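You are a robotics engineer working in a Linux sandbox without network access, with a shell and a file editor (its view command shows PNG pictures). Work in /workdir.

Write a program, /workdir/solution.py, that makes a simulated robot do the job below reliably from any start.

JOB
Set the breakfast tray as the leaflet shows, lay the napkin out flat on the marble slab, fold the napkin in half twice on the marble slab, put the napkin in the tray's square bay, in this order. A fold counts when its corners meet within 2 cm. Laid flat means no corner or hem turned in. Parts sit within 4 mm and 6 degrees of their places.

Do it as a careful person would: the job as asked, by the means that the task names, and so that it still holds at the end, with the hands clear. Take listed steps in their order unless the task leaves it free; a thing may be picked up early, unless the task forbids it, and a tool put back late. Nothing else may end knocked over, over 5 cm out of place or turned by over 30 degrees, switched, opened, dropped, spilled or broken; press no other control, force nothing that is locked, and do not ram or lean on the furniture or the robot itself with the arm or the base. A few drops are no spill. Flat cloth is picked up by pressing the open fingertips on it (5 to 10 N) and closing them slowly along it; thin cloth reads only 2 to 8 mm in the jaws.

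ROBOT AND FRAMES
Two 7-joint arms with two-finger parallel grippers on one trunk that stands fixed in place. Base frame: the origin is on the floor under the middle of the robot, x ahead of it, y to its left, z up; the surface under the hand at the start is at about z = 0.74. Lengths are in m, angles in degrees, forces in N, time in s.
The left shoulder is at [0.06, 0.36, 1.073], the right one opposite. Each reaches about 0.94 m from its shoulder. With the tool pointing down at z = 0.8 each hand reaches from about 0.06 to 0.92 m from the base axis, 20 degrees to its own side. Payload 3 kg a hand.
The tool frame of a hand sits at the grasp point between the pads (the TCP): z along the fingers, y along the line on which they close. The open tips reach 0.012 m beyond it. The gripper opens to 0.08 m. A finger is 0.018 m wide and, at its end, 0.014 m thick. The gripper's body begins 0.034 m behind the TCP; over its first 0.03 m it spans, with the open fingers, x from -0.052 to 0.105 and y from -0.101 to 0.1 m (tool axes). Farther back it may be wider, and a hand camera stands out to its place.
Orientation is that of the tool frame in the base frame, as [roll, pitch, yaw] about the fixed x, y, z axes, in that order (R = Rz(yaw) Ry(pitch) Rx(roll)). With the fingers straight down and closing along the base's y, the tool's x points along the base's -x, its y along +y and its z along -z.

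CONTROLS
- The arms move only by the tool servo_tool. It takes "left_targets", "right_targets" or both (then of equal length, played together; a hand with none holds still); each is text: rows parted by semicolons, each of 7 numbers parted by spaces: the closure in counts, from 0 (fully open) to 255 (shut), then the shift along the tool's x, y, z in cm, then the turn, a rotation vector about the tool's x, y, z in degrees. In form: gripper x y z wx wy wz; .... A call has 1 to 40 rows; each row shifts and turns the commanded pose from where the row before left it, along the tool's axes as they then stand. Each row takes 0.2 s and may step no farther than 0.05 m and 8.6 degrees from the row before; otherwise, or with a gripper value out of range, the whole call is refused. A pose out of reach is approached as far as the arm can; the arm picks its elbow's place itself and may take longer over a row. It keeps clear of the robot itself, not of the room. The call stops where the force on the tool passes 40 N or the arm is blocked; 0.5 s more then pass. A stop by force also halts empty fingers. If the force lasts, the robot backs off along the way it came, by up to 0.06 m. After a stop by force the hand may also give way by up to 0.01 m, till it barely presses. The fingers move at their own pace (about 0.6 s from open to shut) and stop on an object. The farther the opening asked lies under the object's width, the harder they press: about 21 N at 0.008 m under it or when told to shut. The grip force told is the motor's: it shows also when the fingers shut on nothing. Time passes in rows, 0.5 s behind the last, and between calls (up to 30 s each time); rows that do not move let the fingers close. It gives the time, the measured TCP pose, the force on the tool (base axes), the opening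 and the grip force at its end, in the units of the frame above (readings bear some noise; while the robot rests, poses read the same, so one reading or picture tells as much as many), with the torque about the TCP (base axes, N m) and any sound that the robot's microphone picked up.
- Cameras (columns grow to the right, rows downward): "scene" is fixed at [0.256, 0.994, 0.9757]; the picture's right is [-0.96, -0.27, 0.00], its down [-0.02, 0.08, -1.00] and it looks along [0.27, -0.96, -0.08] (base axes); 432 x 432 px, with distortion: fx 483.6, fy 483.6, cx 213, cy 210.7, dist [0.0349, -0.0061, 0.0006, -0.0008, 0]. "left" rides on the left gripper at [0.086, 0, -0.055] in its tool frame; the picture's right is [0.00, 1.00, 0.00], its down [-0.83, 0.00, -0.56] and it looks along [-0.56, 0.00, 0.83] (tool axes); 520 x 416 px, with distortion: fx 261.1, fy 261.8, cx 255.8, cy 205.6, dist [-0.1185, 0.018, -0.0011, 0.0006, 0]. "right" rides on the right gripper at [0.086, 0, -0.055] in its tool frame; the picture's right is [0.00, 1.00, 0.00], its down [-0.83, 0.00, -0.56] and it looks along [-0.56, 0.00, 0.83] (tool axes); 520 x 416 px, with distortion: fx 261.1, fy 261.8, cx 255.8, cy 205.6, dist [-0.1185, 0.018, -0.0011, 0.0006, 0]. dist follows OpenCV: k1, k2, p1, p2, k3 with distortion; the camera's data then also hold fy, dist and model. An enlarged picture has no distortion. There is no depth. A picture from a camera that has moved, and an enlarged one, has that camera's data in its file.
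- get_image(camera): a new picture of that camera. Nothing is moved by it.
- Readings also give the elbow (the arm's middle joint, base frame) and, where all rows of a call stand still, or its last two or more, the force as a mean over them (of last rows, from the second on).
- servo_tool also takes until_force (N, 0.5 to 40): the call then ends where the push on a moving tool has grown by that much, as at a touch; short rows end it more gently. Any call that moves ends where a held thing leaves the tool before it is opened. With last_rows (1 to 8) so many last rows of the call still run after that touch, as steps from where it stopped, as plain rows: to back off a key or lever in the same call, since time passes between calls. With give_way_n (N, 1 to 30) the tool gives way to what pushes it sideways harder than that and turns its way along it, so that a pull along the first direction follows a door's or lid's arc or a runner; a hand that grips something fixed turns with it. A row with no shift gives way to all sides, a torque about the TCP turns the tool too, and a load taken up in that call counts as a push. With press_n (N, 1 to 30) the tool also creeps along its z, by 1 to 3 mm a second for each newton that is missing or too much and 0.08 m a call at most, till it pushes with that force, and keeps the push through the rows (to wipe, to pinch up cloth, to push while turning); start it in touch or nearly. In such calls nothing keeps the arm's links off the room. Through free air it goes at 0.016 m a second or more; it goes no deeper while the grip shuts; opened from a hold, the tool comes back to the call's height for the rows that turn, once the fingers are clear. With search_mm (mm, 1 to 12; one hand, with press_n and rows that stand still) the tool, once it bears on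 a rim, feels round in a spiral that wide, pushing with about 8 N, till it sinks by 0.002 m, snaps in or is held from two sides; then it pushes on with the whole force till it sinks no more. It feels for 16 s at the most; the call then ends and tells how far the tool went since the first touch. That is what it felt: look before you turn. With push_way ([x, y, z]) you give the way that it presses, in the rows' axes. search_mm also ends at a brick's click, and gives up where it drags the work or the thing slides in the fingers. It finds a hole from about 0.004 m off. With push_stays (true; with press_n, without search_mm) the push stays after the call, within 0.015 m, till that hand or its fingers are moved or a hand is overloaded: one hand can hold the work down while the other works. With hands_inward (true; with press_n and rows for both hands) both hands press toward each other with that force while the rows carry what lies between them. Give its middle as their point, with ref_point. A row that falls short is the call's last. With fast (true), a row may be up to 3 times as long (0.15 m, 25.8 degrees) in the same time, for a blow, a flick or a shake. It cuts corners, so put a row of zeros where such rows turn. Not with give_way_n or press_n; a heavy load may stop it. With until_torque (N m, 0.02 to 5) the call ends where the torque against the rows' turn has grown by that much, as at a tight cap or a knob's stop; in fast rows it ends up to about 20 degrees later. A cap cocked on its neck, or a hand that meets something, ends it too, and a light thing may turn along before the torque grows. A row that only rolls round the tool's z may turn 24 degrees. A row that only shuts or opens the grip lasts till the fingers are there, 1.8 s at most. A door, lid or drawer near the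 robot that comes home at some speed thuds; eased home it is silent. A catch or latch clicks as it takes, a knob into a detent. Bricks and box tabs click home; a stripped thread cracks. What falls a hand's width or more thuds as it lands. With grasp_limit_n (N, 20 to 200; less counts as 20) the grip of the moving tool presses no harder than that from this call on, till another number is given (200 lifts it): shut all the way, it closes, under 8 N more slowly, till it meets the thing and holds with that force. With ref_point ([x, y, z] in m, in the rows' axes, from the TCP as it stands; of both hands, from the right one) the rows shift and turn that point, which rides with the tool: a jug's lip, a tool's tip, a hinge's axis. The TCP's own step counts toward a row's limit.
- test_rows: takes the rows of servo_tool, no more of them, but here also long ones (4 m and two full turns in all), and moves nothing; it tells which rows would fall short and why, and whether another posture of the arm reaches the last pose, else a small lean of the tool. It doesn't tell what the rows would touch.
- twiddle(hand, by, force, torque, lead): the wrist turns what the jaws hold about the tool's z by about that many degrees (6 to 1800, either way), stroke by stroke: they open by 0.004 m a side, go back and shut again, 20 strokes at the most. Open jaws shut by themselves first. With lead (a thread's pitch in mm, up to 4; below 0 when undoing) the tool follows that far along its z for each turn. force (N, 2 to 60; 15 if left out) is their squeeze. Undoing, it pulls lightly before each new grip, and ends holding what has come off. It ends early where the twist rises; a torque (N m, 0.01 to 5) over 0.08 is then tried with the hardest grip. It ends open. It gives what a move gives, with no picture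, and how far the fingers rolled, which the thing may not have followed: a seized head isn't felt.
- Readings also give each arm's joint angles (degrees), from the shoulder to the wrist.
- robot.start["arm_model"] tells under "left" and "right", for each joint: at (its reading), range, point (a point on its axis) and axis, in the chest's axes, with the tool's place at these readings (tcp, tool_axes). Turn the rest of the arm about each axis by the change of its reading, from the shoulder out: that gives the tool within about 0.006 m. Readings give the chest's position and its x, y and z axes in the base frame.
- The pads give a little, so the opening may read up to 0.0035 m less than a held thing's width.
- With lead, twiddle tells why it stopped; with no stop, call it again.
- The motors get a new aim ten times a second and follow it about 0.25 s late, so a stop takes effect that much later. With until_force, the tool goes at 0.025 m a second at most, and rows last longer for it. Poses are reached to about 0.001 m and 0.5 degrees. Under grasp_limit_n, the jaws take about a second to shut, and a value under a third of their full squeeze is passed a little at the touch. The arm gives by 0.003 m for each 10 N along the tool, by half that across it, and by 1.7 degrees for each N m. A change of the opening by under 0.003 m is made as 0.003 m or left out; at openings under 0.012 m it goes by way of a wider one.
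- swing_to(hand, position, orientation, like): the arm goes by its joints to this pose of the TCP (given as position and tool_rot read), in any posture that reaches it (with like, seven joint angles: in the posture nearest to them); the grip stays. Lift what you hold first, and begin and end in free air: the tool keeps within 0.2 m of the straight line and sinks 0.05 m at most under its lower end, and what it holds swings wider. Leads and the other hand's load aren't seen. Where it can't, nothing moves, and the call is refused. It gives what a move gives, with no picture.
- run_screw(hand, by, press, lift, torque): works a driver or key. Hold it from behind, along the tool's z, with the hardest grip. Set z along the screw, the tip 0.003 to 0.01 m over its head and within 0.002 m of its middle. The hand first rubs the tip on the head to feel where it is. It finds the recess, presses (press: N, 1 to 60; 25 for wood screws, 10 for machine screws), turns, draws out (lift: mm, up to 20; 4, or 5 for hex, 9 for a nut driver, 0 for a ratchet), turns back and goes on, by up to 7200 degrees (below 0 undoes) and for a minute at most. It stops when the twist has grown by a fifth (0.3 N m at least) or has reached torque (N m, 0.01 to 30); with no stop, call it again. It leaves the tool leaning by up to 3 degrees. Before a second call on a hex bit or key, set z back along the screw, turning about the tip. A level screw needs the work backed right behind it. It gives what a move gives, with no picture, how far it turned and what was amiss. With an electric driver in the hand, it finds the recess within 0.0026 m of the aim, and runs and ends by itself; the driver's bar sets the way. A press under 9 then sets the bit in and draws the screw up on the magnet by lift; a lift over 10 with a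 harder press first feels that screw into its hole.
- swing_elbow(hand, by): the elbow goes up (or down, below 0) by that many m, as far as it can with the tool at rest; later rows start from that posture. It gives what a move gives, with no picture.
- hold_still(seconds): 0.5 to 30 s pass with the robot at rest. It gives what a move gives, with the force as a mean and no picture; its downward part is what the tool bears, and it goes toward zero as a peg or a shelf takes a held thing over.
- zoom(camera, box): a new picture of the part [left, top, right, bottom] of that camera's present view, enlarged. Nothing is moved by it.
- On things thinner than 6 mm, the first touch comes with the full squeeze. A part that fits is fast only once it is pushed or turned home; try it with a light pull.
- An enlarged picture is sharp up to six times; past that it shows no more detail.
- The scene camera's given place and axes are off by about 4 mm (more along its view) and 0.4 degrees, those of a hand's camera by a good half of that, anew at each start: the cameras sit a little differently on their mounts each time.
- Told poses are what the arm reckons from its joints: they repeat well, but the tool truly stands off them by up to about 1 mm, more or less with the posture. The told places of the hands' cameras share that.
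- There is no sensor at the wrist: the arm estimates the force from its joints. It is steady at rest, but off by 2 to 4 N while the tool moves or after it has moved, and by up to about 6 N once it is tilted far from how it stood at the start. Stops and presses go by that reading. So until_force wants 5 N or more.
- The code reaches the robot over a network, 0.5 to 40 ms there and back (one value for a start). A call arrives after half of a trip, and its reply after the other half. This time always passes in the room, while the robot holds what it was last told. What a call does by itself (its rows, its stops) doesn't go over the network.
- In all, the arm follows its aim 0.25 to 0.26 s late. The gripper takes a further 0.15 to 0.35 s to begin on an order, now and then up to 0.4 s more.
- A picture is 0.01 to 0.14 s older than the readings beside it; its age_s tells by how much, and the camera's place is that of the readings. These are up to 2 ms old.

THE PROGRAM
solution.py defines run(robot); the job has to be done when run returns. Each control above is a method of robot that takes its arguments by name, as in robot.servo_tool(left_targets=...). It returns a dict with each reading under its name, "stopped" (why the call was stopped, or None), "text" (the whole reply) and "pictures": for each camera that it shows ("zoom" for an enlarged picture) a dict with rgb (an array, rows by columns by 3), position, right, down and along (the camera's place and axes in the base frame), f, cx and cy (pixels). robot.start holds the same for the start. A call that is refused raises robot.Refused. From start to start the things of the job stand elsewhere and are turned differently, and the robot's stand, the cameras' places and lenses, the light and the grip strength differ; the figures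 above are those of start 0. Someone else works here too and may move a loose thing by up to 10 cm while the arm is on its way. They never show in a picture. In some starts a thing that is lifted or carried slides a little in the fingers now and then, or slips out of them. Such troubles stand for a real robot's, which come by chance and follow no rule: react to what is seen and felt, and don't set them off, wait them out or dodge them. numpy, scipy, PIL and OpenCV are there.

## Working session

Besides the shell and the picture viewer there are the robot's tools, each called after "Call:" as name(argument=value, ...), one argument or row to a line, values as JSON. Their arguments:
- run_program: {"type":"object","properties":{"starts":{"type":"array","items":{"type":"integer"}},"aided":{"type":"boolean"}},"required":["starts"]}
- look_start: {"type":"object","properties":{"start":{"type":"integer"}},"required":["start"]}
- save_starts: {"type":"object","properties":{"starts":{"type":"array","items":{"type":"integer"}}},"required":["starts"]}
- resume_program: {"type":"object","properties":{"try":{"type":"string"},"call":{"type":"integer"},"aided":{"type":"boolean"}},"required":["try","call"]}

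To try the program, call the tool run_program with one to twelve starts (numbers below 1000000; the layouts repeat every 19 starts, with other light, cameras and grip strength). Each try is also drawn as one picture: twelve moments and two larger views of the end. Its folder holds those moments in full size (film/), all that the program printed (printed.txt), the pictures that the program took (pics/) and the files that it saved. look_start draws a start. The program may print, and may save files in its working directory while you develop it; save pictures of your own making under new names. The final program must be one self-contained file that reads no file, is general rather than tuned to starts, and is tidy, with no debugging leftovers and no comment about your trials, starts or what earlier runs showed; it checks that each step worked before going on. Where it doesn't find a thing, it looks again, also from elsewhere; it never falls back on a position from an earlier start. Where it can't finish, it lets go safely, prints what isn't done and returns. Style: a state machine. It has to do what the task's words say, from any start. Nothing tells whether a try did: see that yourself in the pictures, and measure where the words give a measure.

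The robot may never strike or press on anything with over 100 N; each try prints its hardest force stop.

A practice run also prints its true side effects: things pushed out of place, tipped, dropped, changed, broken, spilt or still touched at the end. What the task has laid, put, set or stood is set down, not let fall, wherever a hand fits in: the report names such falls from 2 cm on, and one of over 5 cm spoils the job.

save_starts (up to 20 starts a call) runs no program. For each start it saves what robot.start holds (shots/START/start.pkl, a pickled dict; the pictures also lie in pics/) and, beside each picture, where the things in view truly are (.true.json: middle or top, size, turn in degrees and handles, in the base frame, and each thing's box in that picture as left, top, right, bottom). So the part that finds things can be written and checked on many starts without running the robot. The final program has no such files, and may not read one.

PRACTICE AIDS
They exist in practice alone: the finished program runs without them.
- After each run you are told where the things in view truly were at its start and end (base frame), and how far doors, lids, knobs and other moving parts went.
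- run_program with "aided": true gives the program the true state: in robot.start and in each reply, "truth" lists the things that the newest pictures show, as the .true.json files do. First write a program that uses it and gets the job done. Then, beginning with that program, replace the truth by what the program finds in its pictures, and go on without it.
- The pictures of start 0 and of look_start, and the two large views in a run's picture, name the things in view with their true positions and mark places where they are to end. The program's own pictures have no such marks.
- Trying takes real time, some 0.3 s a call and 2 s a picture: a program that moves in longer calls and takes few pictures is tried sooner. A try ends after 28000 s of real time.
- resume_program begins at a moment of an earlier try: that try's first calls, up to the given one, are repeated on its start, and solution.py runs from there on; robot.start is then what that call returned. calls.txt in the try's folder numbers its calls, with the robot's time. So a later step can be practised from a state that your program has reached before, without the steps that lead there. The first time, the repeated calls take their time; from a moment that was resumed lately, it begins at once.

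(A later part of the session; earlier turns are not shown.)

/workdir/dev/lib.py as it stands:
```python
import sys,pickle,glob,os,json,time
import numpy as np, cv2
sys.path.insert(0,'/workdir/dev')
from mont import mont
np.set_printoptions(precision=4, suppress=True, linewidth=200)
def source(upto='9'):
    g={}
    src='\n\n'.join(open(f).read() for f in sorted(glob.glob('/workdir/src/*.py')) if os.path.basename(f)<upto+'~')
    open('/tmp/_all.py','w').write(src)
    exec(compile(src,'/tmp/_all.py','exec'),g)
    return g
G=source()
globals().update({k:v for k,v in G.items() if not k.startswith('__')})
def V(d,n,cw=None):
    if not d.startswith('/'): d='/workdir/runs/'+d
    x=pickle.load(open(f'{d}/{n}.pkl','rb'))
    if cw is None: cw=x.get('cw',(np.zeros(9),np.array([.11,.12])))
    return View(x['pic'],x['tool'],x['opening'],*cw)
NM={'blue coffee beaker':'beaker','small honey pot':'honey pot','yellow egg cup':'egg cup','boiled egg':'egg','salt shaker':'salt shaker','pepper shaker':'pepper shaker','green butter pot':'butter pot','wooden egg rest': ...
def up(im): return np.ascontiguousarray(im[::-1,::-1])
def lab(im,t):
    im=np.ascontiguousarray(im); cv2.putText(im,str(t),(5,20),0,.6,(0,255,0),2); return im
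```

```bash
cd /workdir; sed -n 1,345p src/70_napkin.py
```

```text
# ---------------------------------------------------------------- handling the napkin

TOUCH = TABLE + TIP
HOVER = TABLE + 0.09
JAWS = 0.04
PINCH_WAYS = ((0.01, 0.01, 45), (0.012, 0.007, 0), (0.007, 0.012, 90))
TABLE_EDGE = -0.225
OVERHANG = 0.017
SCOOP_LEANS, CARRY_LEAN = (-30, -25, -20), -10
READY_X, READY_Z = 0.39, 0.13
WELL_OUT = 0.8
TWO_LAYERS = 0.00205
FOLDED_SIZE = NAPKIN * np.array([[1, 1], [1, 0.5], [0.5, 0.5]])


def pinch_pose(frame, way, yaw, pitch=0.0, lean=(0.0, 0.0)):
    """The pose, near that yaw, that closes on a corner. The way gives the place from its tip and the inward line."""
    return pose(to_world(frame, way[:2]), TOUCH, yaw + wrap(frame[2] + way[2] + 90 - yaw, 180), pitch, lean)


def adjacent(a, b):
    return sum(a.kind) % 2 != sum(b.kind) % 2


def hanging_yaw(hand, pair):
    """The yaw at which to take that hand's corner for the jaws to come square to the hem as it hangs between the hands."""
    frame = pair[hand].frame
    x, y = to_frame(frame, pair[OTHER[hand]].frame[:2])
    hem, turn = (frame[2], 45) if x > y else (frame[2] + 90, -45)
    return -90 * SIDE[hand] - turn - wrap(-90 * SIDE[hand] - hem)


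def side_by_side(frame, z, half, lean=0.0):
    """The poses of both hands on either side of a frame, closing along it and leaning ahead.

    Close hands lean apart. A hand far out leans inward, so that its wrist stays bent.
    """
    poses = {}
    for hand, s in SIDE.items():
        place = to_world(frame, (0, s * half))
        outward = 6 if 0 < half < 0.1 else -120 * max(s * place[1] - 0.13, 0)
        poses[hand] = pose(place, TABLE + z, frame[2] - 90 * s, 0, lean * unit(frame[2]) + outward * unit(frame[2] + 90 * s))
    return poses


def ahead(frame, distance):
    return np.append(to_world(frame, (distance, 0)), frame[2])


def paths(*stages):
    return {hand: [stage[hand] for stage in stages] for hand in stages[0]}


class NapkinHandler:
    """Spreads, folds and stows the napkin.

    A pinch off the flat leaves a crease, so it is used only to open the heap. For all else an end is slid out
    over the table's edge, where a finger gets under it.
    """

    # The stages of a fold: how far the hands are short of the far end, how high, and how they lean.
    FOLD_OVER = ((0.14, 0.135, CARRY_LEAN), (0.085, 0.085, CARRY_LEAN))
    FOLD_DOWN = ((0.045, 0.048, 0), (0.019, 0.023, 0))
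    FOLD_AGAIN = ((0.1, 0.08, CARRY_LEAN), (0.085, 0.125, CARRY_LEAN))

    def __init__(self, cell):
        self.cell, self.arms, self.room = cell, cell.arms, cell.room
        self.view = self.sheet = self.end = None
        self.heading = self.expected_y = 0.0
        self.folds = None
        self.kinds = {}
        self.missed = []
        self.regripping = False

    @property
    def line(self):
        """How far left of the slab's middle the napkin is worked on, so that both arms are at ease."""
        return np.clip(-self.room.slab[1], 0.015, 0.045)

    @property
    def top(self):
        return CLOTH + 0.003 * (self.folds or 0)

    @property
    def brink(self):
        """Where an end has to lie for the fingers to get under it. Of two loose layers, the lower one may be shorter."""
        return TABLE_EDGE - OVERHANG - (0.008 if self.regripping else 0.002) * (self.folds == 1)

    def place(self, x, y):
        """A frame on the slab that faces away from the robot."""
        return np.append(self.room.on_slab(x, y), self.room.slab[2])

    # looking

    def overview(self, hand, x=0.0, y=0.0):
        """An enlarged picture of the slab, or of a place beside it, from above."""
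        room = self.room
        self.arms.set_opening(hand, OPEN)
        for attempt, (distance, slant) in enumerate(((0.47, 24), (0.47, 24), (0.47, 31), (0.44, 38))):
            if attempt == 1:
                self.cell.park(hand)
            if self.cell.travel(hand, viewpoint(room.on_slab(x + 0.09, y), distance, 0, slant)):
                if self.arms.twist(hand) > 45:
                    self.arms.swing(hand, self.arms.aim[hand])
                return self.arms.zoom(hand, lift(to_world(room.slab, rectangle((x - 0.03, y), (0.44, 0.54))), TABLE))
        raise Trouble("there is no view of the slab")

    def ground(self):
        """The part of the table on which the napkin may lie."""
        return to_world(self.room.slab, make_grid((TABLE_EDGE + 0.003, -0.5), (self.leaflet_foot() + 0.03, 0.34), 0.0015))

    def survey(self):
        """Finds the napkin as it lies now, following it where it runs out of the picture."""
        room, y, elsewhere = self.room, self.expected_y, [0.0, -0.27, 0.25]
        for _ in range(6):
            hand = "left" if y > 0.05 and room.on_slab(0, y)[1] > 0.1 else "right"
            self.cell.park(OTHER[hand])
            self.view = self.overview(hand, y=y)
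            self.sheet = find_sheet(self.view, self.ground(), self.heading)
            note(self.view, (), "survey")  #dev
            print("  sheet", self.sheet and (to_frame(room.slab, self.sheet.frame), self.sheet.size, round(self.sheet.fill, 3)))  #dev
            if self.sheet:
                across = to_frame(room.slab, self.sheet.points)[:, 1]
                if np.abs(across - y).max() < 0.26:
                    self.heading = self.sheet.frame[2]
                    return
                y = (across.min() + across.max()) / 2
            else:
                elsewhere = [other for other in elsewhere if other != y]
                if not elsewhere:
                    break
                y = elsewhere[0]
        raise Trouble("the napkin is nowhere to be seen")

    def leaflet_foot(self):
        """How far ahead of the slab's middle the leaflet begins."""
        room = self.room
        return min(to_frame(room.slab, to_world(room.leaflet, [[0, -0.17], [0, 0.17]]))[:, 0])

    def open_corner(self, far, hand):
        """That corner of the napkin's rectangle, told by its checks."""
        guess = sheet_corner(self.sheet, far, hand)
        return max((fit_corner(self.view, guess._replace(kind=kind), 0.014, 8) for kind in KINDS), key=lambda c: c.score)

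    def on_slab(self):
        return np.all(np.abs(to_frame(self.room.slab, self.sheet.points)) < SLAB / 2 + 0.008)

    def reaches_edge(self):
        return to_frame(self.room.slab, self.sheet.points)[:, 0].min() < TABLE_EDGE + 0.006

    def has_size(self, folds):
        """Whether the napkin is a smooth rectangle, as large as that many folds leave it."""
        excess = self.sheet.size - FOLDED_SIZE[folds]
        return self.sheet.fill > 0.86 and np.all((excess > -0.016) & (excess < 0.026))

    def is_narrow(self):
        """Whether the napkin lies open but for a strip along one of its sides."""
        length, width = self.sheet.size
        return self.sheet.fill > 0.86 and length > NAPKIN - 0.004 and 0.25 < width < NAPKIN - 0.003

    def lies_flat(self):
        """Whether the napkin shows its whole square, with all four corners turned out. Notes which is which."""
        if not self.has_size(0):
            return False
        corners = {(far, hand): self.open_corner(far, hand) for far in (False, True) for hand in HANDS}
        print("  flat", *["%d%d %.2f %s" % (*c.kind, c.score, c.frame) for c in corners.values()])  #dev
        self.kinds = {hand: corners[False, hand].kind for hand in HANDS}
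        return min(corner.score for corner in corners.values()) > WELL_OUT

    def corners_meet(self, slack=0.0):
        """Whether the corners that the last fold laid on top have come to lie on those below."""
        if self.folds == 1:
            sheet = Sheet(self.sheet.frame + [0, 0, 90], self.sheet.size[::-1])
            tops = [sheet_corner(sheet, True, hand)._replace(kind=kind[::-1]) for hand, kind in self.kinds.items()]
            print("  tips", [round(fit_corner(self.view, top, 0.014, 8).score, 2) for top in tops])  #dev
            if min(fit_corner(self.view, top, 0.014, 8).score for top in tops) < 0.7:
                return False
        else:
            sheet, (along_hem, along_side) = self.sheet, self.kinds["left"]
            tops = [sheet_corner(sheet, True, "left")._replace(kind=(along_hem, 1 - along_side))]
        shift = max(layer_shift(self.view, top) for top in tops)
        print("  meet", np.round(shift * 1000), np.round(sheet.size * 1000))  #dev
        return max(shift - 0.005, *(self.sheet.size - 1.025 * FOLDED_SIZE[self.folds])) < 0.0135 + slack

    def find_hem(self):
        """Notes a hem that lies straight and faces the robot, with both corners out. False where there is none."""
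        corners = find_corners(self.view, self.sheet.points.min(0) - 0.02, self.sheet.points.max(0) + 0.02)
        for left, right in itertools.permutations([corner for corner in corners if corner.score > 0.85], 2):
            across = (left.frame - right.frame)[:2]
            askew = wrap(bearing(across) - 90 - np.array([left.frame[2] + 90, right.frame[2], self.room.slab[2]]))
            if adjacent(left, right) and abs(norm(across) - NAPKIN) < 0.012 and np.all(np.abs(askew) < (10, 10, 35)):
                self.end = end_between(self.view, left.frame[:2], right.frame[:2], self.top)
                return True
        return False

    def note_near_end(self):
        """Notes the end of the flat or folded napkin that is to be lifted next."""
        if self.folds == 0:
            corners = [self.open_corner(False, hand) for hand in HANDS]
        else:
            corners = [fit_corner(self.view, sheet_corner(self.sheet, False, hand), 0.009, 5) for hand in HANDS]
        note(self.view, corners, "end")  #dev
        self.end = end_between(self.view, *(corner.frame[:2] for corner in corners), self.top)

    def follows_end(self):
        self.end = self.end and follow_end(self.view, self.end, self.top)
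        return self.end is not None

    def end_places(self, *insets):
        """Where the noted end lies in the slab's frame, that far in from its left and its right side."""
        return {hand: to_frame(self.room.slab, to_world(self.end.frame, (0, SIDE[hand] * (self.end.width / 2 - inset))))
                for hand, inset in zip(HANDS, insets or (0, 0))}

    def excess_overhang(self):
        """How much farther than the fingers need the two corners of the noted end stick out over the table's edge."""
        print("  end", *self.end_places().values())  #dev
        return np.array([self.brink - place[0] for place in self.end_places().values()])

    def overhangs(self, slack):
        return np.all(np.abs(self.excess_overhang() - 0.001) < 0.0048 + slack)

    def near_bay(self):
        return norm(to_frame(self.room.tray, self.sheet.frame[:2]) - BAY) < 0.08

    def in_bay(self):
        reach = np.abs(to_frame(self.room.tray, self.sheet.points) - BAY).max(-1)
        print("  bay", to_frame(self.room.tray, self.sheet.frame[:2]) - BAY, np.percentile(reach, [99, 99.8, 100]))  #dev
        return np.percentile(reach, 99.8) < BAY_SIDE / 2

    # the fingers

    def stances(self, hand, corner, yaw):
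        """The ways, pitches and poses in which the hand has room to pinch there, with both fingers on the table."""
        for way, turn, pitch in itertools.product(PINCH_WAYS, (0, -180, 180), (0, -15, 15)):
            p = pinch_pose(corner.frame, way, yaw + turn, pitch)
            nearest = to_frame(self.room.slab, p[:2])[0] - JAWS / 2 * abs(unit(p[3])[1])
            if (nearest > TABLE_EDGE + 0.003 and wrist_allows(hand, p) and arm_strain(hand, p) < 1
                    and self.room.clearance(shifted(p, dz=0.01), hand_points(JAWS)) > 0.005):
                yield way, pitch, p

    def hover(self, hand, corner, yaw):
        """Takes the hand over the cloth in the first way that has room. Gives that way and the hand's pitch."""
        self.arms.set_opening(hand, JAWS)
        for way, pitch, p in self.stances(hand, corner, yaw):
            if self.cell.travel(hand, at_height(p, HOVER)) and self.arms.reaches({hand: [p]}):
                return way, pitch
        raise Trouble(f"the {hand} hand cannot get at the napkin")

    def touch(self, hand, p):
        """Lowers the fingertips until they bear on the cloth."""
        if self.arms.move(hand, shifted(p, dz=0.03), settle=2):
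            raise Trouble("something is in the way of the fingers")
        self.arms.move(hand, shifted(p, dz=-0.008), step=0.004, until_force=5)

    def pinch(self, hand, p):
        """Presses the open fingertips on the cloth, closes them along it and lifts it a little."""
        arms = self.arms
        self.touch(hand, p)
        arms.grip([hand], JAWS, JAWS, 0.014, 0, 0, 0, press_n=7)
        arms.aim[hand] = arms.measured(hand)
        print("  PINCH", hand, p, arms.aim[hand][2], arms.opening(hand))  #dev
        arms.move(hand, shifted(p, dz=0.025), step=0.01, settle=1)
        print("    width", arms.opening(hand))  #dev
        return self.holds(hand)

    def holds(self, hand):
        return self.arms.closure[hand] == counts(0) and self.arms.opening(hand) > 0.0001

    def half_span(self):
        return norm((self.arms.aim["left"] - self.arms.aim["right"])[:2]) / 2

    def rise(self, hand):
        """Opens the fingers and takes them off the cloth."""
        arms = self.arms
        arms.set_opening(hand, JAWS)
        arms.move(hand, arms.aim[hand], at_height(arms.aim[hand], max(arms.aim[hand][2], HOVER)), settle=2)

    def release(self, hand):
        self.arms.grip([hand], JAWS, JAWS)
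        self.rise(hand)
        with self.cell.keeping_off(OTHER[hand]):
            self.cell.park(hand)

    def carry(self, waypoints, **options):
        stopped = self.arms.move_both(waypoints, **options)
        print("  carry", *[(self.arms.measured(h)[:4], self.arms.opening(h)) for h in waypoints], stopped or "")  #dev
        if stopped or not all(self.holds(hand) for hand in waypoints):
            raise Trouble(f"the napkin was not carried ({stopped or 'it slipped'})")

    def let_go(self, strokes, opening=0.03):
        """Opens the fingers and strokes the cloth that they held flat, each hand by its own shift."""
        arms = self.arms
        for hand in strokes:
            arms.set_opening(hand, opening)
        arms.move_both({hand: [arms.aim[hand]] for hand in strokes}, settle=3)
        ends = {hand: shifted(arms.aim[hand], *stroke) for hand, stroke in strokes.items()}
        arms.move_both({hand: [end] for hand, end in ends.items()}, step=0.008)
        arms.move_both({hand: [at_height(end, HOVER)] for hand, end in ends.items()}, step=0.02)

    def slide(self, start, goal, floor=TABLE, yaw=0.0):
        """Presses the open fingers on the napkin at one frame and slides it to the other.

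        The cloth lags a little behind the fingers, so they go that much farther, and never by a short way.
        """
        arms, hand = self.arms, "right"
        turn = 1.04 * (goal[2] - start[2])
        direct = norm((goal - start)[:2]) > 0.025 or self.folds != 2 or floor > TABLE
        via = start[:2] if direct else goal[:2] + 0.025 * unit(self.room.slab[2])
        beyond = goal[:2] + 0.003 * unit(bearing(goal[:2] - via))
        first = pose(start, floor + TIP, yaw - turn / 2)
        arms.set_opening(hand, 0.07)
        if not self.cell.travel(hand, at_height(first, HOVER)):
            raise Trouble("the hand cannot get over the napkin")
        self.touch(hand, first)
        z = arms.aim[hand][2]
        stopped = arms.move(hand, pose(via, z, first[3]), pose(beyond, z, yaw + turn / 2), step=0.008, turn=4, press_n=4, settle=1)
        arms.aim[hand] = arms.measured(hand)
        print("  slide", stopped, arms.aim[hand])  #dev
        arms.move(hand, at_height(arms.aim[hand], HOVER), step=0.02)
        self.heading += goal[2] - start[2]

    def slide_to_middle(self):
        """Slides the napkin onto the slab, as near to its middle as the leaflet allows.

        The fingers take it by the part that goes ahead, for cloth that is pushed buckles.
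        """
        sheet = self.sheet
        goal = self.place(min(self.leaflet_foot() - 0.006, 0.14) - sheet.size[0] / 2, self.line)
        lead = unit(bearing(to_frame(sheet.frame, goal[:2]))) * np.maximum(sheet.size / 2 - 0.06, 0)
        self.slide(*(np.append(to_world(frame, lead), frame[2]) for frame in (sheet.frame, goal)))

    def turn_side_near(self):
        """Turns a napkin that has a side hem turned in, so that the other side faces the robot."""
        sheet = self.sheet
        side = max(HANDS, key=lambda hand: sum(self.open_corner(far, hand).score for far in (False, True)))
        half_turn = np.array([0, 0, 45 * SIDE[side]])
        self.drag(sheet.frame - half_turn, self.place(TABLE_EDGE + 0.03 + sheet.size[1] / 2, self.line) + half_turn, 0.13)
        self.heading = self.room.slab[2]

    def drag(self, start, goal, half):
        """Presses the fingers of both hands on the napkin, on either side of one frame, and draws it to the other."""
        arms, turn = self.arms, goal[2] - start[2]
        way = paths(*(side_by_side(frame, TIP + 0.003 * (self.folds or 0), half)
                      for frame in np.linspace(start, goal, 2 + int(abs(turn) / 15))))
        for hand in ("right", "left"):
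```

```bash
cd /workdir; sed -n 346,700p src/70_napkin.py
```

```text
            first, *rest = way[hand]
            arms.set_opening(hand, 0.02)
            with self.cell.keeping_off(OTHER[hand]):
                if not self.cell.travel(hand, at_height(first, HOVER)):
                    raise Trouble(f"the {hand} hand cannot get over the napkin")
            self.touch(hand, first)
            lag = 0.0015 * unit(bearing(rest[-1] - first))
            way[hand] = [at_height(shifted(p, *lag), arms.aim[hand][2]) for p in rest]
        stopped = arms.move_both(way, step=0.008, turn=4, press_n=4, settle=1)
        arms.aim = {hand: arms.measured(hand) for hand in HANDS}
        print("  drag", stopped, *[(arms.aim[h] - way[h][-1])[:3] * 1000 for h in HANDS], arms.force("left"), arms.force("right"))  #dev
        arms.move_both({hand: [at_height(arms.aim[hand], HOVER)] for hand in HANDS}, step=0.02)
        self.heading += turn

    def offer(self):
        """Slides the napkin till the noted end sticks out over the table's edge: by its middle where it has to be turned.

        An end that droops cannot be pushed back. So a turn stops short, and what is too far out is first pulled well in.
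        """
        too_far = self.excess_overhang().max() > 0.005
        end, self.end = self.end, None
        goal, half = self.place(self.brink, self.line), max(end.width / 2 - 0.035, 0.065)
        if self.folds == 2 or abs(wrap(goal[2] - end.frame[2])) > 40:
            goal = ahead(goal, 0.007 * (self.folds != 2))
            self.slide(*(ahead(frame, FOLDED_SIZE[self.folds][0] / 2) for frame in (end.frame, goal)))
        else:
            goal, behind = (ahead(goal, 0.025), 0.2) if too_far else (goal, 0.055)
            self.drag(ahead(end.frame, behind), ahead(goal, behind), half)
        self.end = end._replace(frame=goal)

    def under_end(self, hands, lean, out, z, opening=OPEN):
        """The poses at the noted end that have the lower fingertips that far out from the table's edge and that far over it."""
        places = self.end_places(*((0.022, 0.012) if self.folds == 1 else (0.016 if len(hands) == 2 else self.end.width / 2,) * 2))
        leaning = side_by_side(self.place(0, self.line), 0, (places["left"] - places["right"])[1] / 2, lean)
        poses = {}
        for hand in hands:
            _, across, along = axes(leaning[hand]).T
            tip = lift(self.room.on_slab(TABLE_EDGE - out, places[hand][1]), TABLE + z)
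            poses[hand] = np.append(tip + SIDE[hand] * opening / 2 * across - TIP * along, leaning[hand][3:])
        return poses

    def scoop(self, hands):
        """Gets a finger of each hand under the overhanging end, lifts that on it and shuts the jaws on it."""
        arms, folds = self.arms, self.folds or 0
        depth, height = 0.028 - 0.003 * folds, 0.007 + 0.005 * folds
        way = ((0.042, 0.02), (0.019, -depth), (0.007, -depth), (0.007, -0.004), (0.002, height))
        for hand in hands:
            ready = self.place(max(-0.17, READY_X - self.room.slab[0]), self.line)
            arms.swing(hand, side_by_side(ready, READY_Z, 0.16, SCOOP_LEANS[0])[hand], -120)
            arms.set_opening(hand, OPEN)
        for lean in SCOOP_LEANS:
            stages = [self.under_end(hands, lean, *place) for place in way]
            if arms.reaches(paths(stages[0], self.under_end(hands, lean, 0.024, -depth - 0.005))):
                break
        stopped = arms.move_both(paths(stages[0]), step=0.03) or arms.move_both(paths(*stages[1:]), step=0.006, settle=1)
        print("  joints", lean, *[arms.reading[hand + "_joint angles"] for hand in hands], stopped)  #dev
        snap(arms.robot, "under")  #dev
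        if stopped or arms.move_fingers(self.under_end(hands, lean, *way[-1], 0), 0, 18):
            raise Trouble("the fingers did not get under the napkin")
        intool(self, "shut")  #dev
        [fingers(self, hand, "shut") for hand in hands]  #dev
        bunched = folds < 2 and max(arms.opening(hand) for hand in hands) > 0.007
        self.regripping = not self.regripping and (bunched or (folds == 1 and arms.opening("left") < TWO_LAYERS))
        if self.regripping or not all(self.holds(hand) for hand in hands):
            arms.move_fingers(stages[-1], OPEN, 10)
            arms.move_both(paths(*stages[::-1]), step=0.01)
            raise Trouble("the napkin's end was not well caught")

    def lift_end(self, x, z):
        """Lifts the noted end by both sides to that place and draws it taut.

        Gives the line between the hands, how far left of the end's middle that is, and half of their span.
        """
        arms, end = self.arms, self.end
        self.scoop(("right", "left"))
        self.end, self.folds = None, None
        middle, half = (arms.aim["left"] + arms.aim["right"])[:2] / 2, self.half_span()
        line, aside = to_frame(self.room.slab, middle)[1], to_frame(end.frame, middle)[1]
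        self.carry(paths(side_by_side(self.place(-0.215, line), 0.08, half, CARRY_LEAN),
                         side_by_side(self.place(x, line), z, half, CARRY_LEAN)), step=0.02, settle=2)
        arms.move_both(paths(side_by_side(self.place(x, line), z, half + 0.013, CARRY_LEAN)), step=0.0015, until_force=5)
        print("  taut", half, self.half_span(), end.width, aside, arms.force("left"), arms.force("right"))  #dev
        intool(self, "taut")  #dev
        return line, aside, self.half_span() - 0.0015

    # laying it flat

    def take(self, hand, grip, yaw):
        """Takes the napkin by a corner, where a close look shows that, or by a place on its rim, each time deeper in."""
        place = grip.frame[:2]
        self.missed.append(place)
        print("  take", hand, grip)  #dev
        way, pitch = self.hover(hand, grip, yaw)
        for depth in (0.0, 0.008, 0.016):
            if grip.kind:
                view = self.arms.look(hand)
                grip, depth = fit_corner(view, grip, 0.024, 12), 0.0
                note(view, [grip])  #dev
                if grip.score < 0.55:
                    break
            if self.pinch(hand, pinch_pose(grip.frame, np.add(way, (depth, depth, 0)), self.arms.aim[hand][3], pitch)):
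                self.missed.pop()
                return
            self.rise(hand)
        self.missed.append(place)
        raise Trouble("the napkin was not caught")

    def best_pair(self, grips):
        """The grips for both hands that are most like the two ends of one hem, or None."""
        middle, options = self.sheet.points.mean(0), []
        for left, right in itertools.permutations(grips, 2):
            across = (left.frame - right.frame)[:2]
            if 0.2 < norm(across) < 0.335 and (not (left.kind and right.kind) or adjacent(left, right)):
                aside = abs((middle - left.frame[:2]) @ unit(bearing(across) + 90))
                through_middle = max(norm(across) - 0.25, 0) * max(0.05 - aside, 0)
                worth = left.score + right.score + across[1] - 5 * max(0.03 - across[1], 0) - 300 * through_middle
                options.append((worth, {"left": left, "right": right}))
        for worth, pair in sorted(options, key=lambda option: -option[0])[:200]:
            if all(any(self.stances(hand, grip, hanging_yaw(hand, pair))) for hand, grip in pair.items()):
                print("  pair", round(worth, 2))  #dev
                return pair
        return None

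    def draw_out(self, hand):
        """Lifts the napkin by what the hand holds of it, and lays it out toward the hand's own side."""
        arms, s = self.arms, SIDE[hand]
        places = ((-0.15, -0.1, 0.42), (-0.1, -0.02, 0.26), (0.0, 0.11, 0.08), (0.03, 0.15, 0.05), (0.03, 0.15, 0.02))
        path = [pose(self.room.on_slab(x, 0.02 + s * y), TABLE + z, -45 * s) for x, y, z in places]
        self.carry({hand: [at_height(arms.aim[hand], max(arms.aim[hand][2], TABLE + 0.2)), *path]}, step=0.03, settle=2)
        self.let_go({hand: (0.01, 0.02 * s)})
        self.missed.clear()

    def shake_out(self, grips):
        """Takes the napkin by the best grip alone and draws it out. Where no grip has room, as in the bay, it takes the middle."""
        for grip in grips:
            hand = "left" if grip.frame[1] > self.room.slab[1] - 0.03 else "right"
            if any(self.stances(hand, grip, -90 * SIDE[hand])):
                self.cell.park(OTHER[hand])
                self.take(hand, grip, -90 * SIDE[hand])
                return self.draw_out(hand)
        middle = pose(self.sheet.points.mean(0), TIP + (TRAY_FLOOR if self.near_bay() else TABLE), 0)
        self.cell.park("left")
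        self.arms.set_opening("right", JAWS)
        if not (self.cell.travel("right", at_height(middle, HOVER)) and self.pinch("right", middle)):
            raise Trouble("the napkin was not caught")
        self.draw_out("right")

    def spread(self, one_handed):
        """Takes the napkin by the two likeliest corners of a hem, stretches it between them and lays it down."""
        grips = [grip for grip in find_grips(self.view, self.sheet)
                 if sum(norm(grip.frame[:2] - place) < 0.03 for place in self.missed) < 2]
        self.folds, self.heading, self.expected_y = None, self.room.slab[2], 0.0
        pair = None if one_handed else self.best_pair(grips)
        note(self.view, pair.values() if pair else grips[:1], "pair")  #dev
        if not pair:
            return self.shake_out(grips)
        first, second = sorted(HANDS, key=lambda hand: pair[hand].score)
        self.cell.park(second)
        self.take(first, pair[first], hanging_yaw(first, pair))
        with self.cell.keeping_off(first):
            self.take(second, pair[second], hanging_yaw(second, pair))
        half = self.stretch()
        if 0.12 < half < 0.195:
            return self.lay_down(half)
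        self.release(first)
        self.draw_out(second)

    def abreast(self, x, z, half, yaw=-90, lean=0):
        """The poses of both hands, side by side over the slab; the yaw is the left one's."""
        line = 0.02 + max(half - 0.145, 0)
        return {hand: pose(self.room.on_slab(x, line + SIDE[hand] * half), TABLE + z, SIDE[hand] * yaw, 0, (lean, 0))
                for hand in HANDS}

    def stretch(self):
        """Hangs the napkin between the hands and draws it taut. Gives half of the span."""
        arms = self.arms
        half = min(self.half_span(), 0.12)
        raised = {hand: at_height(arms.aim[hand], TABLE + 0.14) for hand in HANDS}
        self.carry(paths(raised, self.abreast(-0.1, 0.36, half)), step=0.03, settle=2)
        for hand in HANDS:
            arms.raise_elbow(hand)
        arms.move_both(paths(self.abreast(-0.1, 0.36, 0.2)), step=0.006, until_force=5)
        half = norm((arms.measured("left") - arms.measured("right"))[:2]) / 2
        print("  half", half, arms.force("left"), arms.force("right"))  #dev
        snap(arms.robot, "taut")  #dev
        if not all(self.holds(hand) for hand in HANDS):
            raise Trouble("the napkin slipped")
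        return half

    def lay_down(self, half):
        """Lets the hanging napkin down beyond the table's edge, and draws it over that and along the slab."""
        half -= 0.005
        end = min(0.12, self.leaflet_foot() - 0.035)
        for back, lean in ((-0.28, 12), (-0.26, 12), (-0.24, 0)):
            way = paths(self.abreast(back, 0.36, half, lean=lean), self.abreast(back, 0.2, half, lean=lean),
                        self.abreast(-0.2, 0.15, half), self.abreast(-0.05, 0.06, half, -45), self.abreast(end - 0.04, 0.035, half, 0))
            if self.arms.reaches(way):
                break
        print("  back", back)  #dev
        self.carry(way, step=0.025)
        self.carry(paths(self.abreast(end, 0.017, half, 0)), step=0.01, settle=1)
        self.let_go({hand: (0, 0.04 * SIDE[hand]) for hand in HANDS})
        self.missed.clear()

    def smooth(self, hand, corner, turned_in):
        """Pins the cloth beside a corner with one finger, and strokes the tip out flat with the other.

        A tip that is turned in gets a long stroke, which meets it head on where there is room for that.
        """
        arms, hem = self.arms, 0 if abs(wrap(corner.frame[2] - self.heading, 180)) > 45 else 90
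        ways = [(0.006, 0.006, 45), (0, 0.024, 0) if hem == 0 else (0.024, 0, 90)] if turned_in else []
        ways.append((0, 0.011, 0) if hem == 0 else (0.011, 0, 90))
        opening = 0.078 if turned_in else 0.055
        for way, pitch in itertools.product(ways, (0, -8, -16)):
            inward = unit(corner.frame[2] + way[2])
            end = shifted(pinch_pose(corner.frame, way, 0, pitch, 1.4 * inward), *(opening / 2 * inward))
            start = shifted(end, *((opening / 2 - 0.0045) * inward))
            if self.room.clearance(shifted(end, dz=0.007), hand_points(opening)):
                arms.set_opening(hand, 0.013)
                if self.cell.travel(hand, at_height(start, HOVER)):
                    self.touch(hand, start)
                    arms.move_fingers({hand: at_height(end, arms.aim[hand][2])}, opening, round(opening / 0.006), press_n=4)
                    print("  smooth", way, pitch, arms.aim[hand], arms.opening(hand), arms.force(hand))  #dev
                    arms.move(hand, at_height(arms.aim[hand], HOVER), step=0.02)
                    return
        print("  NOROOM")  #dev

    def smooth_corners(self, again):
        """Smooths the corners that do not lie well, and at first also the far ones, which have been pinched."""
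        for hand, far in itertools.product(("right", "left"), (True, False)):
            corner = self.open_corner(far, hand)
            if corner.score < 0.88 or (far and not again):
                self.cell.park(OTHER[hand])
                self.smooth(hand, corner, corner.score < WELL_OUT and (again or not far))

    def hang_out(self):
        """Hangs the napkin from the noted hem, so that what is turned in falls out, and draws it down on the slab."""
        arms = self.arms
        line, _, half = self.lift_end(-0.17, 0.2)
        far = min(0.17, self.leaflet_foot() - 0.015)
        high, over = (side_by_side(self.place(x, line), 0.36, half, CARRY_LEAN) for x in (-0.12, far - 0.02))
        low = side_by_side(self.place(far - 0.35, line), 0.028, half, SCOOP_LEANS[0])
        self.carry(paths(high, over), step=0.025, settle=4)
        snap(arms.robot, "over")  #dev
        self.carry(paths(low), step=0.02, settle=1)
        arms.move_fingers({hand: shifted(arms.aim[hand], -0.004) for hand in HANDS}, 0.025, 5)
        clear = ({hand: shifted(arms.aim[hand], x, 0, z) for hand in HANDS} for x, z in ((-0.02, 0.02), (-0.01, 0.05)))
        arms.move_both(paths(*clear, side_by_side(self.place(-0.15, line), 0.16, half, CARRY_LEAN)), step=0.02)
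        self.heading = self.room.slab[2]

    # folding

    def fold(self):
        """Takes the near end by both sides and lays it on the far end, which it finds on the way.

        Where the lower layer has been drawn along, the end is lifted and laid once more.
        """
        arms, folds, width = self.arms, self.folds, self.end.width
        far = min(0.045, self.leaflet_foot() - 0.095)
        deeper = {hand: TABLE_EDGE - OVERHANG - place[0] for hand, place in self.end_places().items()}
        line, aside, half = self.lift_end(far - 0.224, 0.16)

        def carry_over(corners, stages):
            left, right = (corner.frame[:2] for corner in corners.values())
            end = np.append((left + right) / 2, bearing(left - right) - 90)
            end[:2] = to_world(end, ((-0.0065, 0.002)[folds], aside + (norm(left - right) - width) / 2 * folds))
            for stage, (back, z, lean) in enumerate(stages):
                goals = {hand: side_by_side(ahead(end, -back - deeper[hand]), z + 0.003 * folds, half, lean)[hand] for hand in HANDS}
                self.carry(paths(goals), step=0.015, settle=2 * (stage == len(stages) - 1))
            return end[2]

        below = Sheet(self.place(far - 0.08, line - aside), np.array([0.16, width]))
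        corners = {hand: sheet_corner(below, True, hand) for hand in HANDS}
        carry_over(corners, self.FOLD_OVER)
        snap(arms.robot, "k1")  #dev
        corners = self.far_corners(corners, 0.0, 0.03)
        heading = carry_over(corners, self.FOLD_DOWN)
        for _ in range(2):
            intool(self, "end")  #dev
            seen = self.far_corners(corners, 0.012, 0.024)
            drawn = {hand: (seen[hand].frame - corners[hand].frame)[:2] @ unit(heading) for hand in HANDS}
            print("  drawn", [round(d * 1000) for d in drawn.values()])  #dev
            if sum(drawn.values()) < 0.026:
                break
            corners = {hand: c._replace(frame=c.frame + lift(drawn[hand] * unit(heading), 0)) for hand, c in corners.items()}
            heading = carry_over(corners, self.FOLD_AGAIN + self.FOLD_DOWN)
        arms.move_fingers({hand: shifted(arms.aim[hand], *(0.025 * unit(heading))) for hand in HANDS}, 0.026, 8)
        arms.move_both({hand: [at_height(arms.aim[hand], HOVER)] for hand in HANDS}, step=0.02)
        self.heading, self.folds = heading - 90 * (folds == 0), folds + 1

    def far_corners(self, corners, farther, doubt):
        """The corners of the lower layer, where the hands see them beside the layer that they hold."""
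        views = {hand: self.arms.look(hand) for hand in HANDS}
        seen = {hand: fit_corner(views[hand], corner._replace(frame=corner.frame + [farther, 0, 0]), doubt, 330 * doubt)
                for hand, corner in corners.items()}
        [note(views[h], [seen[h]], "end" if farther else "k1") for h in HANDS]  #dev
        if min(corner.score for corner in seen.values()) < 0.62:
            raise Trouble("the far corners of the napkin do not show")
        return seen

    # putting it away

    def stow(self):
        """Takes the napkin by its last fold, turns that toward the tray and draws it over the rim into the bay."""
        arms, room, hand = self.arms, self.room, "right"
        line = to_frame(room.slab, self.end.frame[:2])[1]
        self.scoop([hand])
        self.end = None
        turning = []
        for share in np.linspace(0, 1, 7)[1:]:
            heading = room.slab[2] + 90 * share
            place = room.on_slab(-0.155 + 0.03 * share, line) - (0.078 + 0.015 * share) * unit(heading)
            turning.append(pose(place, TABLE + 0.02 + 0.012 * share, heading + 90, 0, SCOOP_LEANS[0] * max(1 - 2 * share, 0) * unit(room.slab[2])))
        self.carry({hand: turning}, step=0.01, turn=4, settle=1)
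        report(arms.robot, "stow")  #dev
        drawing = [pose(to_world(room.tray, BAY + (x, y)), TABLE + z, room.tray[2] + 180)
                   for x, y, z in ((0.01, 0.2, 0.05), (0.003, 0.14, 0.075), (0, 0.04, 0.075), (0, -0.01, 0.055), (0, -0.05, 0.042))]
        for part in (drawing[:2], drawing[2:3], drawing[3:]):
            self.carry({hand: part}, step=0.015, settle=1)
            report(arms.robot, "stow")  #dev
        arms.move_fingers({hand: shifted(arms.aim[hand], dy=-0.005)}, 0.026, 5)
        arms.move(hand, at_height(arms.aim[hand], HOVER), step=0.02)
        self.heading, self.expected_y = room.tray[2] + 90, -0.29

    def centre_in_bay(self):
        tray = self.room.tray
        self.slide(self.sheet.frame, np.append(to_world(tray, BAY), tray[2] + 90), TRAY_FLOOR)

    def free_hands(self):
        """Lets down on the slab what the hands still hold up of the napkin, and takes them off it."""
        arms = self.arms
        high = [hand for hand in HANDS if self.holds(hand) and arms.aim[hand][2] > TABLE + 0.09]
        if high:
            self.folds = self.end = None
            for hand in set(HANDS) - set(high):
                self.release(hand)
            shift = self.room.on_slab(-0.03, self.line) - np.mean([arms.aim[hand][:2] for hand in high], 0)
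            over = {hand: shifted(arms.aim[hand], *shift) for hand in high}
            for goals in (over, {hand: at_height(p, TABLE + 0.06) for hand, p in over.items()}):
                arms.move_both(paths(goals), step=0.025)
        arms.grip(HANDS, JAWS, JAWS)
        for hand in sorted(HANDS, key=lambda hand: -arms.aim[hand][2]):
            self.release(hand)
```

```bash
cd /workdir; cat dev/clib.py dev/offl.py dev/ed.py dev/build.py; cat dev/devlog.py | head -150; ls dev
```

```text
import sys; sys.path.insert(0,'/workdir/dev')
from lib import *
def P(f,white=(.11,.12)):
    pic=json.load(open(f+'.json')); pic['rgb']=cv2.imread(f+'.png')[...,::-1]
    return View(pic,pose((0,0),3,0),.08,np.zeros(9),np.array(white))
def plan(v,c,half=.27,res=.0012,corners=(),pts=(),z=.742,txt=''):
    g=make_grid(np.array(c[:2])-half,np.array(c[:2])+half,res)[::-1,::-1]
    im=np.ascontiguousarray(v.sample(v.rgb,v.project(lift(g,z))))
    px=lambda p:(int(round((g[0,0,1]-p[1])/res)),int(round((g[0,0,0]-p[0])/res)))
    for k in corners:
        a,b,d=to_world(k.frame,[[.05,0],[0,0],[0,.05]])
        col=(0,255,0) if k.score>.7 else (0,128,255)
        cv2.line(im,px(a),px(b),col,1);cv2.line(im,px(b),px(d),col,1); cv2.putText(im,'%d%d %.2f'%(*k.kind,k.score),px(b),0,.45,col,1)
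    for p in pts: cv2.circle(im,px(p),3,(255,255,0),1)
    return lab(im,txt)
import sys; sys.path.insert(0,'/workdir/dev')
from clib import *
import re, types
def handler(d):
    d=d if d.startswith('/') else '/workdir/runs/'+d
    L=open(d+'/log.txt').read().split('\n')
    l=[l for l in L if l.startswith('slab')][-1]
    a=[np.array([float(x) for x in s.split()]) for s in re.findall(r'\[(.*?)\]',l)]
    room=Room(); room.slab,room.tray,room.leaflet=a; room.chart()
    return NapkinHandler(types.SimpleNamespace(arms=None,room=room)),L
def load(n,d,v):
    n.view=V(d,v if '_' in v else v+'_survey'); n.sheet=find_sheet(n.view,n.ground(),0)
def sub(f,a,b,n=1):
    f='/workdir/src/'+f
    s=open(f).read(); assert a in s,(f,a); open(f,'w').write(s.replace(a,b,n))
def between(f,a,b,new):
    f='/workdir/src/'+f
    s=open(f).read(); i=s.index(a); j=s.index(b,i) if b else len(s); open(f,'w').write(s[:i]+new+s[j:])
import glob,sys,re
parts=[open(f).read().rstrip()+'\n' for f in sorted(glob.glob('/workdir/src/*.py'))]
src='\n\n'.join(parts)
if 'final' in sys.argv:
    src=''.join(l for l in src.splitlines(True) if not l.rstrip().endswith('#dev'))
else:
    for extra in sys.argv[1:]: src+='\n\n'+open(extra).read()
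    src+='\n\n'+open('/workdir/dev/devlog.py').read()
compile(src,'solution.py','exec')
open('/workdir/solution.py','w').write(src)
print(len(src.splitlines()),'lines')

# ---- dev only
import pickle as _pk, time as _time
_logf = open('log.txt', 'a')
np.set_printoptions(precision=4, suppress=True, linewidth=200)
NO_TRAY = globals().get('NO_TRAY', False)
def print(*a, end='\n'):
    _logf.write(' '.join(map(str, a)) + end); _logf.flush()
_N = [0]
def keep(name, view):
    _pk.dump(dict(pic=dict(rgb=view.rgb, f=view.focal[0], fy=view.focal[1], cx=view.middle[0], cy=view.middle[1], dist=view.dist, position=view.told_position,
        right=view.told_axes[:, 0], down=view.told_axes[:, 1], along=view.told_axes[:, 2]), tool=view.tool, opening=view.opening, cw=(view.correction, view.white)), open(name + '.pkl', 'wb'))
    return view
import itertools as _it
COUNT = _it.count(100)
_run = run
def run(robot):
    import traceback
    global VARIANT
    VARIANT = VARIANTS(robot) if 'VARIANTS' in globals() else int(abs(robot.start['pictures']['scene']['position'][0]) * 1e4) if 'scene' in robot.start.get('pictures', {}) else 0
    try:
        _run(robot)
    except Exception:
        print('CRASH', traceback.format_exc())
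_SEQ = _it.count(0)
_SC = {}
def snap(robot, tag, picture=True):
    if 'p' not in _SC: _SC['p'] = robot.get_image(camera='scene')['pictures']['scene']
    p = _SC['p']; c = _SC.get('S', np.array([.57, 0])); d = np.array([c[0] - .05, c[1] - .04, .8]) - p['position']
    w = d @ p['along']; x = p['cx'] + p['f'] * (d @ p['right']) / w; y = p['cy'] + p['f'] * (d @ p['down']) / w; r = p['f'] * .27 / w
    H, W = p['rgb'].shape[:2]
    r = robot.zoom(camera='scene', box=[int(max(x - r, 0)), int(max(y - .8 * r, 0)), int(min(x + r, W)), int(min(y + .8 * r, H))])
    cv2.imwrite(f's{next(_SEQ):02d}_{tag.split()[0]}.png', r['pictures']['zoom']['rgb'][..., ::-1])
    for t in r.get('truth', []):
        if 'tray' in t['name'] and 'centre' in t:
            if norm(np.subtract(_SC.setdefault('tray', t['centre']), t['centre'])) > .0015: print('TRAYMOVED', tag, _SC['tray'], t['centre']); _SC['tray'] = t['centre']
    for t in r.get('truth', []):
        if t['name'] == 'napkin':
            print('NAP', tag, t['own_corners'], t['lies_open'], t['top_z']); return np.array(t['own_corners'])
    print('NAP', tag)
def note(view, corners=(), tag='c'):
    n = next(_SEQ); keep(f'v{n:02d}_{tag}', view); _pk.dump([tuple(c) for c in corners], open(f'c{n:02d}.pkl', 'wb'))
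    print(f'  v{n:02d}', *['%d%d %.2f (%.3f %.3f %.0f)' % (*(c.kind or (9, 9)), c.score, *c.frame) for c in corners])
def fingers(n, hand, tag):
    a = n.arms; t = a.measured(hand)
    note(a.zoom(hand, t[:3] + box_points((-.01, .01), (-.03, .03), (-.01, .03)) @ axes(t).T), (), tag)
def report(robot, tag):
    T = snap(robot, tag)
    if T is not None:
        pairs = sorted((norm(T[i] - T[j]) * 1000, norm((T[i] - T[j])[:2]) * 1000) for i in range(4) for j in range(i))
        print('PAIRS', tag, ' '.join('%.0f/%.0f' % p for p in pairs), 'z', np.round((T[:, 2] - TABLE) * 1000))
def watch(job, state):
    if state.name in 'SPREAD SMOOTH TURN HANG_OUT MIDDLE OFFER FOLD STOW CENTRE FREE_NAPKIN'.split():
        report(job.arms.robot, state.name + str(job.napkin.folds or 0))
def intool(n, tag):
    a = n.arms; T = snap(a.robot, tag)
    for h in HANDS if T is not None else ():
        m = a.measured(h); r = (T - m[:3]) @ axes(m) * 1000
        print('  intool', h, a.opening(h), *[np.round(x, 1) for x in r if norm(x) < 45])
NM={'blue coffee beaker':'beaker','small honey pot':'honey pot','yellow egg cup':'egg cup','boiled egg':'egg','salt shaker':'salt shaker','pepper shaker':'pepper shaker','green butter pot':'butter pot','wooden egg rest':'egg rest'}
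def truth(robot, name):
    r = robot.get_image(camera='scene')
    for t in r.get('truth', []):
        if NM.get(t['name']) == name: print('  TRUTH', {k: v for k, v in t.items() if k != 'box'})
base0.py
bases.txt
build.py
cal010.pkl
clib.py
devlog.py
ed.py
end1.pkl
endlook.py
endset.py
f1.py
f1b.py
f2.py
fc2.pkl
foldset.py
h.py
h_cloth.py
ik.py
inhand.py
lib.py
lint.py
mkh.py
mont.py
notray.py
offl.py
rep.py
sc2.py
see.py
sm.py
stowv.py
summ.py
surv.py
t1.py
t_cal.py
t_close.py
t_conf.py
t_corner.py
t_down.py
t_edge.py
t_fall.py
t_fall2.py
t_fall3.py
t_fc.py
t_fc2.py
t_flank.py
t_flat0.py
t_flat1.py
t_fv.py
t_grips.py
t_heap.py
t_heap2.py
t_hover.py
t_in.py
t_inhand.py
t_land.py
t_land1.py
t_layouts.py
t_leaf0.py
t_leaf1.py
t_ly.py
t_manifold.py
t_manifold2.py
t_out.py
t_parts0.py
t_parts1.py
t_parts2.py
t_pep.py
t_prof.py
t_sheet.py
t_stance.py
t_tips.py
t_tray0.py
t_tray1.py
t_tray2.py
t_z.py
topple.py
v.py
vec.py
x_all.py
x_dress.py
x_edge.py
x_fold.py
x_fold1.py
x_fold2.py
x_hand.py
x_hem.py
x_iron.py
x_job.py
x_job2.py
x_pinch.py
x_post.py
x_spread.py
x_two.py
x_util.py
```

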